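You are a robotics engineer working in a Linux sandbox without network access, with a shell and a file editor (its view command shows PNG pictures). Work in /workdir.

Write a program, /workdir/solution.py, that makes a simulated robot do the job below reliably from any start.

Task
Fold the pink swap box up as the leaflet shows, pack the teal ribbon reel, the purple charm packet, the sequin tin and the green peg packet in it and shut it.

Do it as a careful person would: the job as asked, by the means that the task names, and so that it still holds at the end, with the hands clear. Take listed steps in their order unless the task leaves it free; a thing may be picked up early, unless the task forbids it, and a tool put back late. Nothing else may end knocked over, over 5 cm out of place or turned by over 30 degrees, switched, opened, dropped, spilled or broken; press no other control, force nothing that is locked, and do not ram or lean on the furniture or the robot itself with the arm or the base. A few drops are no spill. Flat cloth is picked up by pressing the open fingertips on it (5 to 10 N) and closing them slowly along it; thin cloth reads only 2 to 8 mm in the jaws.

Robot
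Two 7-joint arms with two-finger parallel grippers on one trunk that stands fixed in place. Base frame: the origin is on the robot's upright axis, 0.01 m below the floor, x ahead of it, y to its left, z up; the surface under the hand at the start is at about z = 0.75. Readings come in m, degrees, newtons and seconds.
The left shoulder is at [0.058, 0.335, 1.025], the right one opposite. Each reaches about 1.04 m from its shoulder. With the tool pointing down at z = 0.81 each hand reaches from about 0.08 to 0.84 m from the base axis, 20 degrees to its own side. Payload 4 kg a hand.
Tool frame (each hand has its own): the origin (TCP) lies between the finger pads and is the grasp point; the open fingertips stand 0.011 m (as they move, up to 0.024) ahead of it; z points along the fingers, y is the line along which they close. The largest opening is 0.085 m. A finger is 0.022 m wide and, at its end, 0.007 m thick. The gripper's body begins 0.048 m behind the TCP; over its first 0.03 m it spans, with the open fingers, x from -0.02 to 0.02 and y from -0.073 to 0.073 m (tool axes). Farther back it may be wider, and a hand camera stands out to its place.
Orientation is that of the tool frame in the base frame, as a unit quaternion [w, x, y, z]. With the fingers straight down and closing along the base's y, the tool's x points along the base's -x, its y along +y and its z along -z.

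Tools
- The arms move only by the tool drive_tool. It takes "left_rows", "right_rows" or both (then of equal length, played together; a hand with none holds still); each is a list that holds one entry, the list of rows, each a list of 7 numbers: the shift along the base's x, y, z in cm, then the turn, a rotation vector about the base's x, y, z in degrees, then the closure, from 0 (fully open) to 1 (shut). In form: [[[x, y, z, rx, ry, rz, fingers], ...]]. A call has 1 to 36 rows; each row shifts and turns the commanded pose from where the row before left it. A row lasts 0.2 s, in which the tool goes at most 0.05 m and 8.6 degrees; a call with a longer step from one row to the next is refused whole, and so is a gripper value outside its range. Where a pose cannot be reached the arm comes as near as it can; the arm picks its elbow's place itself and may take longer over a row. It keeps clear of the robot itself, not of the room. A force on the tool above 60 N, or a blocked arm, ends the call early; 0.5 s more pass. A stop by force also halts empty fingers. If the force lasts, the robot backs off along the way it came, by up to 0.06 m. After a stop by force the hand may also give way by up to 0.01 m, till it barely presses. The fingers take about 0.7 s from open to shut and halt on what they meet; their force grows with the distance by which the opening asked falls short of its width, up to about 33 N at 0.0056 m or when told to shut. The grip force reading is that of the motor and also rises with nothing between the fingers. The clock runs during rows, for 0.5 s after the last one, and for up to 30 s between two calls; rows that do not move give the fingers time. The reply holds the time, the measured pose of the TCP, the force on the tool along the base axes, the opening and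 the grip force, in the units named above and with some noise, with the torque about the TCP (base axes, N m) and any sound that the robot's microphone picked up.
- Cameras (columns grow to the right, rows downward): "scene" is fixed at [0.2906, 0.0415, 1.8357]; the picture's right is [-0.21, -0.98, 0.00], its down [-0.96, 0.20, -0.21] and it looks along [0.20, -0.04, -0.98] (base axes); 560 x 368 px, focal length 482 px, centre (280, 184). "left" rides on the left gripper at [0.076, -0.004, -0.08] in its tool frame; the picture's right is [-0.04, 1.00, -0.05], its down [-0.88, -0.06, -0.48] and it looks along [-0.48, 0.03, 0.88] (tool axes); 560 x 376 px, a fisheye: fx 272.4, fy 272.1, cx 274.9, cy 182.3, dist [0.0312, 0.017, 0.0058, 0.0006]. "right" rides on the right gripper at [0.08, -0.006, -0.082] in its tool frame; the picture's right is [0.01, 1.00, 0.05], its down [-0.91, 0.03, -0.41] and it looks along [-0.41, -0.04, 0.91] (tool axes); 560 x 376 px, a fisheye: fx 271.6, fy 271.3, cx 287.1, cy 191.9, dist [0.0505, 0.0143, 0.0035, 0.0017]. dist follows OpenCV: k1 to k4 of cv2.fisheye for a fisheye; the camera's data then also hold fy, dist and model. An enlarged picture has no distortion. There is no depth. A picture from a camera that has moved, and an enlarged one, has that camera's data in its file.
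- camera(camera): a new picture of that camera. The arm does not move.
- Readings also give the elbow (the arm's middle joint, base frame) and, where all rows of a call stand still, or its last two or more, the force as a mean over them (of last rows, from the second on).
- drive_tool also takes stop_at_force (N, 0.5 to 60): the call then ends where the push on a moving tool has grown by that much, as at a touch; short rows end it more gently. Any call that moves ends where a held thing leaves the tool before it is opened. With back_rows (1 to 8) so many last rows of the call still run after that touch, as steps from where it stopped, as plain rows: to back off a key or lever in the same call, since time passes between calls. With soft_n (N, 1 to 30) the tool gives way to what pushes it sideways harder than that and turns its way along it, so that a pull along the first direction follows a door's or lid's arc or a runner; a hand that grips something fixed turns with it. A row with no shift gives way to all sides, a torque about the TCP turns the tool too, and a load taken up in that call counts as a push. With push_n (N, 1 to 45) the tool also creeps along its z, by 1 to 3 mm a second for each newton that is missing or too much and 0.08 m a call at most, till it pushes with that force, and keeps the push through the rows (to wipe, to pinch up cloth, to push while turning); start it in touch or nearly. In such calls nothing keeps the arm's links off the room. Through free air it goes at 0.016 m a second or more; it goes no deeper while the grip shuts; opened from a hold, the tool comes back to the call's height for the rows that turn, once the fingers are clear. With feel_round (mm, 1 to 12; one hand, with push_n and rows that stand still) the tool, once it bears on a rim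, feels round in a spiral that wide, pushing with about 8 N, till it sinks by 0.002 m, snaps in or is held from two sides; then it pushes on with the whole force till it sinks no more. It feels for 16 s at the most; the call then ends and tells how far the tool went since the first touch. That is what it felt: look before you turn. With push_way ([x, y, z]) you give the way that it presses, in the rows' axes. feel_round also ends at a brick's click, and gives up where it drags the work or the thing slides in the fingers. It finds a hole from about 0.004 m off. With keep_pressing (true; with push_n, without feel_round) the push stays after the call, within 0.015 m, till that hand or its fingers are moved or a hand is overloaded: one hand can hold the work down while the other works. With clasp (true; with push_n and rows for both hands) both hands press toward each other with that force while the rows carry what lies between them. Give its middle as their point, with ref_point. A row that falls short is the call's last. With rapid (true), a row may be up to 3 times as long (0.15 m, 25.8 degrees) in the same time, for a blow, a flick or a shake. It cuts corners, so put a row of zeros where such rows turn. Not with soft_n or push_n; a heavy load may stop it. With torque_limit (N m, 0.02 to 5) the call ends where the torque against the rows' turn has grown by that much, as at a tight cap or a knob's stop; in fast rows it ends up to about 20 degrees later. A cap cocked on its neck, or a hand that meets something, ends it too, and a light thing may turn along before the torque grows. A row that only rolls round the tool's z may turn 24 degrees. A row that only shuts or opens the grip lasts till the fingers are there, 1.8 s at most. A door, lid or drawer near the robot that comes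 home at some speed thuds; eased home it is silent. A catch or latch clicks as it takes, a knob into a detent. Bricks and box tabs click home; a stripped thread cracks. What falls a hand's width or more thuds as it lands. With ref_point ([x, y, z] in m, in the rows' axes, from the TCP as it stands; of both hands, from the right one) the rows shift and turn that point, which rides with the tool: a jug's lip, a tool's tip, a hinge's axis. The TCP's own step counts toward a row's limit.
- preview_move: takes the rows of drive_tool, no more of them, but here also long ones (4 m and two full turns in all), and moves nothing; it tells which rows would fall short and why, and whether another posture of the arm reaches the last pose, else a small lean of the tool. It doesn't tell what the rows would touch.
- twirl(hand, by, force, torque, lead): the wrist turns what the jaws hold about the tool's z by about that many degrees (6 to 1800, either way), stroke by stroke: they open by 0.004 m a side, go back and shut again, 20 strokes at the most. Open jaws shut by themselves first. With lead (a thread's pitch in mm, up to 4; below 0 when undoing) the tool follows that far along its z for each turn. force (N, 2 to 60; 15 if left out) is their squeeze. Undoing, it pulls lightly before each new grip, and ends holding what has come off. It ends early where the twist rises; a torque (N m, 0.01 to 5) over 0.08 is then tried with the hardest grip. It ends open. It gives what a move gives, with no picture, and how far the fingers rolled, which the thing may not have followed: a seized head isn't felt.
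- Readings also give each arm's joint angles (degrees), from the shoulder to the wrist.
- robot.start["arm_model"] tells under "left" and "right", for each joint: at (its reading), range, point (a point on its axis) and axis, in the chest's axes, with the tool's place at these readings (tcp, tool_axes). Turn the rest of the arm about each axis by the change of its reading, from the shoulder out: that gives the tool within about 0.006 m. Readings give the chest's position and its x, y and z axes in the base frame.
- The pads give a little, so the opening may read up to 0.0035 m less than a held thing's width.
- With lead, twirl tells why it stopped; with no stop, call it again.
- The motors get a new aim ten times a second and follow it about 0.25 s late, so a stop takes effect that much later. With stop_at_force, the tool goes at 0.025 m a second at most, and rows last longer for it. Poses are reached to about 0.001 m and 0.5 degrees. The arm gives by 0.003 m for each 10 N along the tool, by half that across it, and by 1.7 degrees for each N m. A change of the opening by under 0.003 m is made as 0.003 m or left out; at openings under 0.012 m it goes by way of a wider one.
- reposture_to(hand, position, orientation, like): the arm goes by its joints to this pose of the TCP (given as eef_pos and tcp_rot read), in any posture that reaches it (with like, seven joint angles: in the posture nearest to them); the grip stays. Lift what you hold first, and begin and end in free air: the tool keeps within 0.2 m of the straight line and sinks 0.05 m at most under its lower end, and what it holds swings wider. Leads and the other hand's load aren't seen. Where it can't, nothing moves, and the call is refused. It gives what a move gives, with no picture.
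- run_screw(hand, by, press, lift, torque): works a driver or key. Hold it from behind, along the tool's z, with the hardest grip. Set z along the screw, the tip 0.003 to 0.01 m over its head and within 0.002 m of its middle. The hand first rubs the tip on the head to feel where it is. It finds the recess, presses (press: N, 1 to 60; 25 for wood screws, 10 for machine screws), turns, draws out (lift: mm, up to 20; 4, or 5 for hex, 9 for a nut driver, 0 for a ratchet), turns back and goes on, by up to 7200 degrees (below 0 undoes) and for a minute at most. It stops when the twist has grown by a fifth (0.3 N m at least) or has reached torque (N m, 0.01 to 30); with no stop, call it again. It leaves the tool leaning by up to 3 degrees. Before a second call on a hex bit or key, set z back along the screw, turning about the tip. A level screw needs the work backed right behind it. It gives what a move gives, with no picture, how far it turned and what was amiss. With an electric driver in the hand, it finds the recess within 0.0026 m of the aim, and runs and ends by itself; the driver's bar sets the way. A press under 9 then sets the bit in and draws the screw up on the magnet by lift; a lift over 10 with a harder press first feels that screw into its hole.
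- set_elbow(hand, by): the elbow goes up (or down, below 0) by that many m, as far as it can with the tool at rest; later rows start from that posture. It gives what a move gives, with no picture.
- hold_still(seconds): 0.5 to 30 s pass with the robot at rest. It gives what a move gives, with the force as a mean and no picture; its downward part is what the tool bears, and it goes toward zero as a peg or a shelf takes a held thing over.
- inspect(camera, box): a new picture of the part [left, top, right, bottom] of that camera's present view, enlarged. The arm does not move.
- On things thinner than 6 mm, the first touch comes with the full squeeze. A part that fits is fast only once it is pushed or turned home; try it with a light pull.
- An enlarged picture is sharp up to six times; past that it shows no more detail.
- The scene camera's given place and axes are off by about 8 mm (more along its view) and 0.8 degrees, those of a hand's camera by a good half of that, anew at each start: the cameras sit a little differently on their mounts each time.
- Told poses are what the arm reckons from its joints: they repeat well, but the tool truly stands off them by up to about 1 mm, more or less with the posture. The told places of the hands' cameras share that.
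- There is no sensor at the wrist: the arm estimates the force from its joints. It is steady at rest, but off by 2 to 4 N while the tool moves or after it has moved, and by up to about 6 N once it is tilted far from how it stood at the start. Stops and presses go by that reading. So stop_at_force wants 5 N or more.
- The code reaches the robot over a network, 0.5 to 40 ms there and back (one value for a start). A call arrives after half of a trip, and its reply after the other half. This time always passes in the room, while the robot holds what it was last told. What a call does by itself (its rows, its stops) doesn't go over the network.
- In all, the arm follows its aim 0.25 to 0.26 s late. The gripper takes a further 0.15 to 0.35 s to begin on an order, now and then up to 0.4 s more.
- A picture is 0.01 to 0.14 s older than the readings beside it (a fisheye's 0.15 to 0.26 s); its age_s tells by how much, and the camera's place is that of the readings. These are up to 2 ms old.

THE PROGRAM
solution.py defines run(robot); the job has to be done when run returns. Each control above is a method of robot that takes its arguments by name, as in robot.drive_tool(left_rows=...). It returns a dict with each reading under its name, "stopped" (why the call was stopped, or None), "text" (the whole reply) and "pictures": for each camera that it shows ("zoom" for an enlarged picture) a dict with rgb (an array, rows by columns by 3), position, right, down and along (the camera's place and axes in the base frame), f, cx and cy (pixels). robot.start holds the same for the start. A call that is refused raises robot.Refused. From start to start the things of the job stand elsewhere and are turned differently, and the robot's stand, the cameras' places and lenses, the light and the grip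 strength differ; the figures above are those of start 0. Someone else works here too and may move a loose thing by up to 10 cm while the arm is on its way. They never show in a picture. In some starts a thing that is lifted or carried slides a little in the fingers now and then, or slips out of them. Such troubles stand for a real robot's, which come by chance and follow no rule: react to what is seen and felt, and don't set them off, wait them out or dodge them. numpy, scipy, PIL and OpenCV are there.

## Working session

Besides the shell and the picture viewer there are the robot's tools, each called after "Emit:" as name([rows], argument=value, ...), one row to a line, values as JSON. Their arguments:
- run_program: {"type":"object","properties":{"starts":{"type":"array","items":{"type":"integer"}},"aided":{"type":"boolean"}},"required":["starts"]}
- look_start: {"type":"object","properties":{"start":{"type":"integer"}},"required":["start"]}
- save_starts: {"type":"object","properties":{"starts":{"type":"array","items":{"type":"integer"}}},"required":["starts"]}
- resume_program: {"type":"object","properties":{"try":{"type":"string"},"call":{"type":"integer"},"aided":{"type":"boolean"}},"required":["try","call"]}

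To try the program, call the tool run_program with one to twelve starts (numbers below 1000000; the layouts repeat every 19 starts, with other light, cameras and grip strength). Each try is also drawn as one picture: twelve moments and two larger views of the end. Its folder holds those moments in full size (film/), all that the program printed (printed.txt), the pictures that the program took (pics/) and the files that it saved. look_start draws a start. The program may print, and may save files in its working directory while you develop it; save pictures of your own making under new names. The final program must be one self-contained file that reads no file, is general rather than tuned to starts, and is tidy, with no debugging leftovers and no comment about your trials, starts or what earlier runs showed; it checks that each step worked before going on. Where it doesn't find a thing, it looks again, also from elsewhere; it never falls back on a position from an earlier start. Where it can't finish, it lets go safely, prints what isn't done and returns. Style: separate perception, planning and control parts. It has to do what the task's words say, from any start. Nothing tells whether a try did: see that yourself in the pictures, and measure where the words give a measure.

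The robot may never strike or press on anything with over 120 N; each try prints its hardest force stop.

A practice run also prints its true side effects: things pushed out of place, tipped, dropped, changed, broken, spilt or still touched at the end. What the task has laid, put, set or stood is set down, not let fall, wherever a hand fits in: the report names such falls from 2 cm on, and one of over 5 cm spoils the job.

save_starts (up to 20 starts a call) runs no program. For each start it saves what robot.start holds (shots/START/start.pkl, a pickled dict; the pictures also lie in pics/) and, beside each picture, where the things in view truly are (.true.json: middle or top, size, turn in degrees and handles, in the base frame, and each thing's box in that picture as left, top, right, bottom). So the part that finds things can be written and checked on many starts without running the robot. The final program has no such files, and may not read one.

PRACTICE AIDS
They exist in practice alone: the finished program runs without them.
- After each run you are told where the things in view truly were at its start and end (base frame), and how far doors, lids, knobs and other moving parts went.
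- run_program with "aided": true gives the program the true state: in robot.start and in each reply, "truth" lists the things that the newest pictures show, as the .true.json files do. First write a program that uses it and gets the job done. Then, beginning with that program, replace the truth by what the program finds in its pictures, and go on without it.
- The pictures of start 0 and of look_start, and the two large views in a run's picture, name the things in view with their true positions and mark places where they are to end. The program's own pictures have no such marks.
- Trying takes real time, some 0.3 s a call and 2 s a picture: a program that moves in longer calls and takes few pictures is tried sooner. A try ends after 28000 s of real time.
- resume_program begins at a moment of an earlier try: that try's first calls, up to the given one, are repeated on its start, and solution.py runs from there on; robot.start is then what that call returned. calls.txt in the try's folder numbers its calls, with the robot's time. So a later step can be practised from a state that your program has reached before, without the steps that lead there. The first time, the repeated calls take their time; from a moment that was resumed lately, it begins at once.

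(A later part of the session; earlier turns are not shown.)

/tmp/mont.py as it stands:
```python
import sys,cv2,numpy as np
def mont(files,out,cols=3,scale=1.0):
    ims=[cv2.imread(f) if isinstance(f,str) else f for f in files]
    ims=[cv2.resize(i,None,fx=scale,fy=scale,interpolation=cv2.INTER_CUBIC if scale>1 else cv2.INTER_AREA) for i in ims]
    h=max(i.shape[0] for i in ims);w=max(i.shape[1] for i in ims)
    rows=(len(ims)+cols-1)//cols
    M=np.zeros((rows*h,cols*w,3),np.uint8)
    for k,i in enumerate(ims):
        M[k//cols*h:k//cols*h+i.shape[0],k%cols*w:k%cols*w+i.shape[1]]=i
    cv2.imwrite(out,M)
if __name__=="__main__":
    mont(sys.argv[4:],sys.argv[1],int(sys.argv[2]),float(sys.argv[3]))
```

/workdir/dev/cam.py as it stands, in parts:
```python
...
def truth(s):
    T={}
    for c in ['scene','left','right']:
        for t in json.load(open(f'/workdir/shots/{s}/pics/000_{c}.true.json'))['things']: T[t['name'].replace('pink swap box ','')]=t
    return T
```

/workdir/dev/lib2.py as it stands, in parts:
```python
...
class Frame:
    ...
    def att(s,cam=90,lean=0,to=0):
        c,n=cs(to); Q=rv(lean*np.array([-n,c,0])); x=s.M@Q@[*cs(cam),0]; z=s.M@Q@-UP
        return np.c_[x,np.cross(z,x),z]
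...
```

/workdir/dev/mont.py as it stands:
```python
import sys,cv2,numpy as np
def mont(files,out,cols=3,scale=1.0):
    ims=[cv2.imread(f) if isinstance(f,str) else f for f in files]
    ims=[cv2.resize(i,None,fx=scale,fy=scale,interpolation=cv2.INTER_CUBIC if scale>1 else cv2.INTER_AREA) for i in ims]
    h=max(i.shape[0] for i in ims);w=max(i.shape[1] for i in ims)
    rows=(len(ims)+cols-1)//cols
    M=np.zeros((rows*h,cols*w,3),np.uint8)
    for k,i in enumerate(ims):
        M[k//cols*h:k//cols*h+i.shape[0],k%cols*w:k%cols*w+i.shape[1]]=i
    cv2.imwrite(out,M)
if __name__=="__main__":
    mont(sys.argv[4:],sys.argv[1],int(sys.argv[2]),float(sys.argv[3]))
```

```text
truly, at the start (base frame, m): pink swap box middle [0.484, -0.096, 0.744], turned -20.0 degrees; teal ribbon reel middle [0.745, -0.366, 0.752], turned 37.0 degrees; pink swap box inside top [0.484, -0.094, 0.746], turned -20.0 degrees; purple charm packet middle [0.494, 0.484, 0.752], turned 62.0 degrees; sequin tin middle [0.48, 0.365, 0.753], turned -105.0 degrees; green peg packet middle [0.454, -0.385, 0.752], turned -6.0 degrees; pink swap box wall top middle [0.436, -0.225, 0.744], turned to -0.0 degrees (shut 90.0, open 0.0); pink swap box inner wall middle [0.427, -0.251, 0.744], turned to 0.0 degrees (shut 90.0, open 0.0); pink swap box right front ear middle [0.544, -0.237, 0.744], turned to -0.0 degrees (shut 90.0, open 0.0); pink swap box front wall middle [0.446, -0.2, 0.744], turned to -0.0 degrees (shut 90.0, open 0.0); pink swap box left lid wing middle [0.469, 0.143, 0.744], turned to 0.0 degrees (shut 90.0, open 0.0); pink swap box lid middle [0.558, 0.108, 0.744], turned to 0.0 degrees (shut 90.0, open 0.0); pink swap box lid flap middle [0.593, 0.202, 0.744], turned to 0.0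 degrees (shut 90.0, open 0.0); pink swap box right side middle [0.583, -0.132, 0.744], turned to 0.0 degrees (shut 90.0, open 0.0); pink swap box back wall middle [0.522, 0.008, 0.744], turned to -0.0 degrees (shut 90.0, open 0.0); pink swap box right lid wing middle [0.649, 0.078, 0.744], turned to 0.0 degrees (shut 90.0, open 0.0)
truly, at the end (base frame, m): pink swap box middle [0.484, -0.096, 0.744], turned -20.0 degrees; teal ribbon reel middle [0.745, -0.366, 0.752], turned 37.0 degrees; pink swap box inside top [0.484, -0.094, 0.746], turned -20.0 degrees; purple charm packet middle [0.494, 0.484, 0.752], turned 62.0 degrees; sequin tin middle [0.48, 0.365, 0.753], turned -105.0 degrees; green peg packet middle [0.454, -0.385, 0.752], turned -6.0 degrees; pink swap box inner wall middle [0.427, -0.251, 0.744], turned to 0.0 degrees (shut 90.0, open 0.0); pink swap box wall top middle [0.436, -0.225, 0.744], turned to -0.0 degrees (shut 90.0, open 0.0); pink swap box front wall middle [0.446, -0.2, 0.744], turned to -0.0 degrees (shut 90.0, open 0.0); pink swap box right front ear middle [0.544, -0.237, 0.744], turned to -0.0 degrees (shut 90.0, open 0.0)
truly, parts that move: pink swap box wall top turns from 90 (shut) to 0 (open) degrees: -0 at the start, -0 to -0 on the way, -0 at the end; pink swap box inner wall turns from 90 (shut) to 0 (open) degrees: 0 at the start, 0 to 0 on the way, 0 at the end; pink swap box right front ear turns from 90 (shut) to 0 (open) degrees: -0 at the start, -0 to -0 on the way, -0 at the end; pink swap box front wall turns from 90 (shut) to 0 (open) degrees: -0 at the start, -0 to -0 on the way, -0 at the end; pink swap box left lid wing turns from 90 (shut) to 0 (open) degrees: 0 at the start, 0 to 0 on the way, 0 at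 the end; pink swap box lid turns from 90 (shut) to 0 (open) degrees: 0 at the start, 0 to 0 on the way, 0 at the end; pink swap box lid flap turns from 90 (shut) to 0 (open) degrees: 0 at the start, 0 to 0 on the way, 0 at the end; pink swap box right side turns from 90 (shut) to 0 (open) degrees: 0 at the start, 0 to 0 on the way, 0 at the end
[-13.3, -10.6, -15.5, 100.1, -1.7, 60.4, -2.2] 11.9
[-13.6, -10.6, -15.8, 100.1, -1.5, 60.2, -2.2] 20.2
[21.0, 29.4, -34.0, 84.9, 26.4, 65.3, -60.9]
[35.5, 28.7, -7.5, 94.9, 13.5, 49.9, -150.1]
[13.3, 24.2, -33.2, 92.3, 22.4, 61.3, -53.2]
[29.1, 24.4, -7.3, 102.3, 12.5, 45.8, -143.8]

start 30: the program ran to its end; ended at 41 s after 16 calls; force stops 0; side effects: none; picture: runs/046_start30/film.png
truly, at the start (base frame, m): pink swap box middle [0.55, 0.12, 0.748], turned -145.0 degrees; teal ribbon reel middle [0.622, -0.252, 0.756], turned 84.0 degrees; pink swap box inside top [0.551, 0.119, 0.749], turned -145.0 degrees; purple charm packet middle [0.514, 0.512, 0.756], turned -59.0 degrees; sequin tin middle [0.473, -0.148, 0.757], turned 66.0 degrees; green peg packet middle [0.616, 0.403, 0.755], turned -43.0 degrees; pink swap box right lid wing middle [0.595, -0.115, 0.748], turned to 0.0 degrees (shut 90.0, open 0.0); pink swap box right back ear middle [0.525, -0.031, 0.748], turned to 0.0 degrees (shut 90.0, open 0.0); pink swap box lid middle [0.672, -0.058, 0.748], turned to 0.0 degrees (shut 90.0, open 0.0); pink swap box back wall middle [0.613, 0.029, 0.748], turned to -0.0 degrees (shut 90.0, open 0.0); pink swap box right side middle [0.463, 0.06, 0.748], turned to 0.0 degrees (shut 90.0, open 0.0); pink swap box left front ear middle [0.573, 0.273, 0.748], turned to -0.0 degrees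 (shut 90.0, open 0.0); pink swap box lid flap middle [0.73, -0.141, 0.748], turned to 0.0 degrees (shut 90.0, open 0.0); pink swap box inner wall middle [0.456, 0.256, 0.748], turned to 0.0 degrees (shut 90.0, open 0.0); pink swap box wall top middle [0.471, 0.234, 0.748], turned to -0.0 degrees (shut 90.0, open 0.0); pink swap box left lid wing middle [0.753, -0.007, 0.748], turned to 0.0 degrees (shut 90.0, open 0.0)
truly, at the end (base frame, m): pink swap box middle [0.55, 0.12, 0.748], turned -145.0 degrees; teal ribbon reel middle [0.622, -0.252, 0.756], turned 84.0 degrees; pink swap box inside top [0.551, 0.119, 0.749], turned -145.0 degrees; purple charm packet middle [0.514, 0.512, 0.756], turned -59.0 degrees; sequin tin middle [0.473, -0.148, 0.757], turned 66.0 degrees; green peg packet middle [0.616, 0.403, 0.755], turned -43.0 degrees; pink swap box inner wall middle [0.456, 0.256, 0.748], turned to 0.0 degrees (shut 90.0, open 0.0); pink swap box wall top middle [0.471, 0.234, 0.748], turned to -0.0 degrees (shut 90.0, open 0.0); pink swap box front wall middle [0.487, 0.211, 0.748], turned to -0.0 degrees (shut 90.0, open 0.0); pink swap box left front ear middle [0.573, 0.273, 0.748], turned to -0.0 degrees (shut 90.0, open 0.0); pink swap box right front ear middle [0.399, 0.153, 0.748], turned to -0.0 degrees (shut 90.0, open 0.0)
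truly, parts that move: pink swap box right lid wing turns from 90 (shut) to 0 (open) degrees: 0 at the start, 0 to 0 on the way, 0 at the end; pink swap box right back ear turns from 90 (shut) to 0 (open) degrees: 0 at the start, 0 to 0 on the way, 0 at the end; pink swap box lid turns from 90 (shut) to 0 (open) degrees: 0 at the start, 0 to 0 on the way, 0 at the end; pink swap box back wall turns from 90 (shut) to 0 (open) degrees: -0 at the start, -0 to -0 on the way, -0 at the end; pink swap box right side turns from 90 (shut) to 0 (open) degrees: 0 at the start, 0 to 0 on the way, 0 at the end; pink swap box left front ear turns from 90 (shut) to 0 (open) degrees: -0 at the start, -0 to -0 on the way, -0 at the end; pink swap box lid flap turns from 90 (shut) to 0 (open) degrees: 0 at the start, 0 to 0 on the way, 0 at the end; pink swap box inner wall turns from 90 (shut) to 0 (open) degrees: 0 at the start, 0 to 0 on the way, 0 at the end
[-11.4, -10.5, -13.9, 100.2, -1.4, 60.2, -2.6] 12.0
[-14.5, -10.6, -16.2, 100.2, -2.3, 60.2, -1.6] 21.4
[10.9, 22.3, -30.1, 93.4, 20.1, 60.6, -47.2]
[26.1, 23.2, -5.1, 103.0, 10.1, 45.8, -137.1]
[24.5, 33.5, -34.3, 77.5, 28.2, 69.8, -62.4]
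[37.1, 32.1, -8.5, 88.1, 14.3, 53.8, -151.8]

start 32: the program ran to its end; ended at 39 s after 16 calls; force stops 0; side effects: none; picture: runs/046_start32/film.png
truly, at the start (base frame, m): pink swap box middle [0.562, 0.046, 0.747], turned 16.0 degrees; teal ribbon reel middle [0.639, -0.229, 0.754], turned -65.0 degrees; pink swap box inside top [0.562, 0.047, 0.748], turned 16.0 degrees; purple charm packet middle [0.715, -0.443, 0.755], turned -29.0 degrees; sequin tin middle [0.695, 0.368, 0.755], turned -113.0 degrees; green peg packet middle [0.488, 0.444, 0.754], turned 50.0 degrees; pink swap box lid middle [0.504, 0.254, 0.747], turned to 0.0 degrees (shut 90.0, open 0.0); pink swap box left lid wing middle [0.411, 0.231, 0.747], turned to 0.0 degrees (shut 90.0, open 0.0); pink swap box back wall middle [0.532, 0.153, 0.747], turned to -0.0 degrees (shut 90.0, open 0.0); pink swap box right lid wing middle [0.595, 0.283, 0.747], turned to 0.0 degrees (shut 90.0, open 0.0); pink swap box lid flap middle [0.477, 0.351, 0.747], turned to 0.0 degrees (shut 90.0, open 0.0); pink swap box left back ear middle [0.431, 0.124, 0.747], turned to 0.0 degrees (shut 90.0, open 0.0); pink swap box right back ear middle [0.634, 0.18, 0.747], turned to 0.0 degrees (shut 90.0, open 0.0); pink swap box left front ear middle [0.491, -0.091, 0.747], turned to -0.0 degrees (shut 90.0, open 0.0); pink swap box left side middle [0.46, 0.017, 0.747], turned to 0.0 degrees (shut 90.0, open 0.0); pink swap box wall top middle [0.599, -0.087, 0.747], turned to -0.0 degrees (shut 90.0, open 0.0)
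truly, at the end (base frame, m): pink swap box middle [0.562, 0.046, 0.747], turned 16.0 degrees; teal ribbon reel middle [0.639, -0.229, 0.754], turned -65.0 degrees; pink swap box inside top [0.562, 0.047, 0.748], turned 16.0 degrees; purple charm packet middle [0.715, -0.443, 0.755], turned -29.0 degrees; sequin tin middle [0.695, 0.368, 0.755], turned -113.0 degrees; green peg packet middle [0.488, 0.444, 0.754], turned 50.0 degrees; pink swap box lid flap middle [0.477, 0.351, 0.747], turned to 0.0 degrees (shut 90.0, open 0.0); pink swap box lid middle [0.504, 0.254, 0.747], turned to 0.0 degrees (shut 90.0, open 0.0); pink swap box left lid wing middle [0.411, 0.231, 0.747], turned to 0.0 degrees (shut 90.0, open 0.0); pink swap box right lid wing middle [0.595, 0.283, 0.747], turned to 0.0 degrees (shut 90.0, open 0.0)
truly, parts that move: pink swap box lid turns from 90 (shut) to 0 (open) degrees: 0 at the start, 0 to 0 on the way, 0 at the end; pink swap box left lid wing turns from 90 (shut) to 0 (open) degrees: 0 at the start, 0 to 0 on the way, 0 at the end; pink swap box back wall turns from 90 (shut) to 0 (open) degrees: -0 at the start, -0 to -0 on the way, -0 at the end; pink swap box right lid wing turns from 90 (shut) to 0 (open) degrees: 0 at the start, 0 to 0 on the way, 0 at the end; pink swap box lid flap turns from 90 (shut) to 0 (open) degrees: 0 at the start, 0 to 0 on the way, 0 at the end; pink swap box left back ear turns from 90 (shut) to 0 (open) degrees: 0 at the start, 0 to 0 on the way, 0 at the end; pink swap box right back ear turns from 90 (shut) to 0 (open) degrees: 0 at the start, 0 to 0 on the way, 0 at the end; pink swap box left front ear turns from 90 (shut) to 0 (open) degrees: -0 at the start, -0 to -0 on the way, -0 at the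 end
[-14.0, -10.7, -16.0, 100.2, -1.8, 60.0, -1.8] 10.7
[-12.0, -10.6, -14.5, 100.2, -1.3, 60.2, -2.2] 20.0
[3.3, 19.0, -29.9, 98.1, 17.1, 57.7, -40.0]
[20.1, 20.5, -4.1, 107.8, 7.8, 42.7, -129.5]
[31.0, 38.7, -34.0, 68.6, 30.5, 74.3, -65.8]
[41.6, 36.4, -8.7, 80.3, 15.3, 57.8, -156.0]

start 34: the program ran to its end; ended at 40 s after 16 calls; force stops 0; side effects: none; picture: runs/046_start34/film.png
truly, at the start (base frame, m): pink swap box middle [0.579, 0.137, 0.733], turned -150.0 degrees; teal ribbon reel middle [0.511, 0.513, 0.741], turned -2.0 degrees; pink swap box inside top [0.58, 0.135, 0.735], turned -150.0 degrees; purple charm packet middle [0.384, 0.374, 0.741], turned 8.0 degrees; sequin tin middle [0.561, -0.271, 0.742], turned 41.0 degrees; green peg packet middle [0.725, -0.22, 0.741], turned -169.0 degrees; pink swap box right lid wing middle [0.607, -0.101, 0.733], turned to 0.0 degrees (shut 90.0, open 0.0); pink swap box right back ear middle [0.544, -0.011, 0.733], turned to 0.0 degrees (shut 90.0, open 0.0); pink swap box inner wall middle [0.496, 0.28, 0.733], turned to 0.0 degrees (shut 90.0, open 0.0); pink swap box wall top middle [0.51, 0.256, 0.733], turned to -0.0 degrees (shut 90.0, open 0.0); pink swap box front wall middle [0.524, 0.233, 0.733], turned to -0.0 degrees (shut 90.0, open 0.0); pink swap box right front ear middle [0.432, 0.181, 0.733], turned to -0.0 degrees (shut 90.0, open 0.0); pink swap box lid middle [0.688, -0.05, 0.733], turned to 0.0 degrees (shut 90.0, open 0.0); pink swap box back wall middle [0.635, 0.041, 0.733], turned to -0.0 degrees (shut 90.0, open 0.0); pink swap box left front ear middle [0.614, 0.287, 0.733], turned to -0.0 degrees (shut 90.0, open 0.0); pink swap box right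 side middle [0.488, 0.084, 0.733], turned to 0.0 degrees (shut 90.0, open 0.0)
truly, at the end (base frame, m): pink swap box middle [0.579, 0.137, 0.733], turned -150.0 degrees; teal ribbon reel middle [0.511, 0.513, 0.741], turned -2.0 degrees; pink swap box inside top [0.58, 0.135, 0.735], turned -150.0 degrees; purple charm packet middle [0.384, 0.374, 0.741], turned 8.0 degrees; sequin tin middle [0.561, -0.271, 0.742], turned 41.0 degrees; green peg packet middle [0.725, -0.22, 0.741], turned -169.0 degrees; pink swap box inner wall middle [0.496, 0.28, 0.733], turned to 0.0 degrees (shut 90.0, open 0.0); pink swap box wall top middle [0.51, 0.256, 0.733], turned to -0.0 degrees (shut 90.0, open 0.0); pink swap box front wall middle [0.524, 0.233, 0.733], turned to -0.0 degrees (shut 90.0, open 0.0)
truly, parts that move: pink swap box right lid wing turns from 90 (shut) to 0 (open) degrees: 0 at the start, 0 to 0 on the way, 0 at the end; pink swap box right back ear turns from 90 (shut) to 0 (open) degrees: 0 at the start, 0 to 0 on the way, 0 at the end; pink swap box inner wall turns from 90 (shut) to 0 (open) degrees: 0 at the start, 0 to 0 on the way, 0 at the end; pink swap box wall top turns from 90 (shut) to 0 (open) degrees: -0 at the start, -0 to -0 on the way, -0 at the end; pink swap box front wall turns from 90 (shut) to 0 (open) degrees: -0 at the start, -0 to -0 on the way, -0 at the end; pink swap box right front ear turns from 90 (shut) to 0 (open) degrees: -0 at the start, -0 to -0 on the way, -0 at the end; pink swap box lid turns from 90 (shut) to 0 (open) degrees: 0 at the start, 0 to 0 on the way, 0 at the end; pink swap box back wall turns from 90 (shut) to 0 (open) degrees: -0 at the start, -0 to -0 on the way, -0 at the end
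[-13.6, -10.8, -15.6, 100.3, -2.0, 59.9, -1.9] 12.0
[-12.5, -10.7, -14.9, 100.3, -1.4, 60.0, -2.4] 21.3
[8.3, 22.6, -30.8, 96.1, 20.4, 57.8, -46.4]
[25.7, 23.5, -3.1, 106.0, 8.9, 41.9, -134.6]
[26.6, 35.3, -32.6, 76.8, 28.0, 68.5, -62.8]
[39.5, 33.8, -6.5, 87.8, 13.4, 51.9, -152.6]

start 35: the program ran to its end; ended at 41 s after 16 calls; force stops 0; side effects: none; picture: runs/046_start35/film.png
truly, at the start (base frame, m): pink swap box middle [0.482, 0.017, 0.74], turned -150.0 degrees; teal ribbon reel middle [0.474, 0.262, 0.748], turned -112.0 degrees; pink swap box inside top [0.483, 0.016, 0.741], turned -150.0 degrees; purple charm packet middle [0.484, -0.36, 0.747], turned -49.0 degrees; sequin tin middle [0.706, 0.224, 0.747], turned 162.0 degrees; green peg packet middle [0.455, -0.531, 0.748], turned 117.0 degrees; pink swap box right lid wing middle [0.508, -0.221, 0.74], turned to 0.0 degrees (shut 90.0, open 0.0); pink swap box right back ear middle [0.445, -0.131, 0.74], turned to 0.0 degrees (shut 90.0, open 0.0); pink swap box lid middle [0.589, -0.171, 0.74], turned to 0.0 degrees (shut 90.0, open 0.0); pink swap box lid flap middle [0.639, -0.258, 0.74], turned to 0.0 degrees (shut 90.0, open 0.0); pink swap box back wall middle [0.537, -0.079, 0.74], turned to -0.0 degrees (shut 90.0, open 0.0); pink swap box left lid wing middle [0.674, -0.126, 0.74], turned to 0.0 degrees (shut 90.0, open 0.0); pink swap box front wall middle [0.427, 0.113, 0.74], turned to -0.0 degrees (shut 90.0, open 0.0); pink swap box right side middle [0.39, -0.035, 0.74], turned to 0.0 degrees (shut 90.0, open 0.0); pink swap box wall top middle [0.413, 0.137, 0.74], turned to -0.0 degrees (shut 90.0, open 0.0); pink swap box inner wall middle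 [0.4, 0.161, 0.74], turned to 0.0 degrees (shut 90.0, open 0.0)
truly, at the end (base frame, m): pink swap box middle [0.482, 0.017, 0.74], turned -150.0 degrees; teal ribbon reel middle [0.474, 0.262, 0.748], turned -112.0 degrees; pink swap box inside top [0.483, 0.016, 0.741], turned -150.0 degrees; purple charm packet middle [0.484, -0.36, 0.747], turned -49.0 degrees; sequin tin middle [0.706, 0.224, 0.747], turned 162.0 degrees; green peg packet middle [0.455, -0.531, 0.748], turned 117.0 degrees; pink swap box right lid wing middle [0.508, -0.221, 0.74], turned to 0.0 degrees (shut 90.0, open 0.0)
truly, parts that move: pink swap box right lid wing turns from 90 (shut) to 0 (open) degrees: 0 at the start, 0 to 0 on the way, 0 at the end; pink swap box right back ear turns from 90 (shut) to 0 (open) degrees: 0 at the start, 0 to 0 on the way, 0 at the end; pink swap box lid turns from 90 (shut) to 0 (open) degrees: 0 at the start, 0 to 0 on the way, 0 at the end; pink swap box lid flap turns from 90 (shut) to 0 (open) degrees: 0 at the start, 0 to 0 on the way, 0 at the end; pink swap box back wall turns from 90 (shut) to 0 (open) degrees: -0 at the start, -0 to -0 on the way, -0 at the end; pink swap box left lid wing turns from 90 (shut) to 0 (open) degrees: 0 at the start, 0 to 0 on the way, 0 at the end; pink swap box front wall turns from 90 (shut) to 0 (open) degrees: -0 at the start, -0 to -0 on the way, -0 at the end; pink swap box right side turns from 90 (shut) to 0 (open) degrees: 0 at the start, 0 to 0 on the way, 0 at the end
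[-12.7, -10.6, -15.1, 100.1, -1.5, 60.2, -2.4] 13.5
[-13.1, -10.6, -15.2, 100.1, -1.8, 60.2, -2.1] 22.3
[22.7, 31.6, -33.1, 81.9, 26.7, 66.6, -60.8]
[36.8, 30.6, -6.6, 92.2, 13.3, 50.7, -150.2]
[12.4, 24.1, -31.8, 93.0, 22.4, 60.3, -51.2]
[27.8, 24.8, -6.2, 102.5, 11.6, 45.1, -141.1]

start 37: the program ran to its end; ended at 42 s after 16 calls; force stops 0; side effects: none; picture: runs/046_start37/film.png
truly, at the start (base frame, m): pink swap box middle [0.496, 0.243, 0.747], turned -170.0 degrees; teal ribbon reel middle [0.331, 0.603, 0.754], turned -108.0 degrees; pink swap box inside top [0.496, 0.241, 0.748], turned -170.0 degrees; purple charm packet middle [0.375, 0.028, 0.755], turned -67.0 degrees; sequin tin middle [0.644, -0.121, 0.755], turned -52.0 degrees; green peg packet middle [0.404, 0.517, 0.754], turned 35.0 degrees; pink swap box right lid wing middle [0.44, 0.01, 0.747], turned to 0.0 degrees (shut 90.0, open 0.0); pink swap box right back ear middle [0.411, 0.116, 0.747], turned to 0.0 degrees (shut 90.0, open 0.0); pink swap box inner wall middle [0.467, 0.405, 0.747], turned to 0.0 degrees (shut 90.0, open 0.0); pink swap box lid middle [0.533, 0.03, 0.747], turned to 0.0 degrees (shut 90.0, open 0.0); pink swap box wall top middle [0.471, 0.379, 0.747], turned to -0.0 degrees (shut 90.0, open 0.0); pink swap box left front ear middle [0.58, 0.372, 0.747], turned to -0.0 degrees (shut 90.0, open 0.0); pink swap box back wall middle [0.515, 0.133, 0.747], turned to -0.0 degrees (shut 90.0, open 0.0); pink swap box front wall middle [0.476, 0.352, 0.747], turned to -0.0 degrees (shut 90.0, open 0.0); pink swap box lid flap middle [0.551, -0.07, 0.747], turned to 0.0 degrees (shut 90.0, open 0.0); pink swap box right side middle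 [0.392, 0.224, 0.747], turned to 0.0 degrees (shut 90.0, open 0.0)
truly, at the end (base frame, m): pink swap box middle [0.496, 0.243, 0.747], turned -170.0 degrees; teal ribbon reel middle [0.331, 0.603, 0.754], turned -108.0 degrees; pink swap box inside top [0.496, 0.241, 0.748], turned -170.0 degrees; purple charm packet middle [0.375, 0.028, 0.755], turned -67.0 degrees; sequin tin middle [0.644, -0.121, 0.755], turned -52.0 degrees; green peg packet middle [0.404, 0.517, 0.754], turned 35.0 degrees; pink swap box front wall middle [0.476, 0.352, 0.747], turned to -0.0 degrees (shut 90.0, open 0.0); pink swap box wall top middle [0.471, 0.379, 0.747], turned to -0.0 degrees (shut 90.0, open 0.0); pink swap box right front ear middle [0.372, 0.335, 0.747], turned to -0.0 degrees (shut 90.0, open 0.0); pink swap box right side middle [0.392, 0.224, 0.747], turned to 0.0 degrees (shut 90.0, open 0.0); pink swap box inner wall middle [0.467, 0.405, 0.747], turned to 0.0 degrees (shut 90.0, open 0.0); pink swap box left front ear middle [0.58, 0.372, 0.747], turned to -0.0 degrees (shut 90.0, open 0.0)
truly, parts that move: pink swap box right lid wing turns from 90 (shut) to 0 (open) degrees: 0 at the start, 0 to 0 on the way, 0 at the end; pink swap box right back ear turns from 90 (shut) to 0 (open) degrees: 0 at the start, 0 to 0 on the way, 0 at the end; pink swap box inner wall turns from 90 (shut) to 0 (open) degrees: 0 at the start, 0 to 0 on the way, 0 at the end; pink swap box lid turns from 90 (shut) to 0 (open) degrees: 0 at the start, 0 to 0 on the way, 0 at the end; pink swap box wall top turns from 90 (shut) to 0 (open) degrees: -0 at the start, -0 to -0 on the way, -0 at the end; pink swap box left front ear turns from 90 (shut) to 0 (open) degrees: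 -0 at the start, -0 to -0 on the way, -0 at the end; pink swap box back wall turns from 90 (shut) to 0 (open) degrees: -0 at the start, -0 to -0 on the way, -0 at the end; pink swap box front wall turns from 90 (shut) to 0 (open) degrees: -0 at the start, -0 to -0 on the way, -0 at the end
[-9.8, -10.7, -12.7, 100.4, -1.0, 59.9, -3.0] 12.8
[-13.5, -10.8, -15.5, 100.4, -1.9, 59.8, -1.9] 22.4
[0.2, 13.6, -22.4, 103.9, 11.2, 54.7, -27.6]
[13.3, 17.0, -2.4, 113.0, 5.1, 40.5, -119.2]
[38.5, 44.3, -33.6, 58.0, 32.2, 79.8, -68.3]
[45.2, 41.2, -12.1, 71.5, 17.9, 62.7, -161.6]
```

```bash
cd /workdir
ls runs/046_start23/pics | tr '\n' ' '; python3 dev/mont.py v/a.png 4 0.75 $(for s in 20 23 29 30; do ls runs/046_start$s/pics/*.png | tail -6 | head -4; done)
```

```text
000_left.json 000_left.png 000_right.json 000_right.png 000_scene.json 000_scene.png 006_scene.json 006_scene.png 007_left.json 007_left.png 008_right.json 008_right.png 010_left.json 010_left.png 013_left.json 013_left.png 017_right.json 017_right.png 019_right.json 019_right.png 
```

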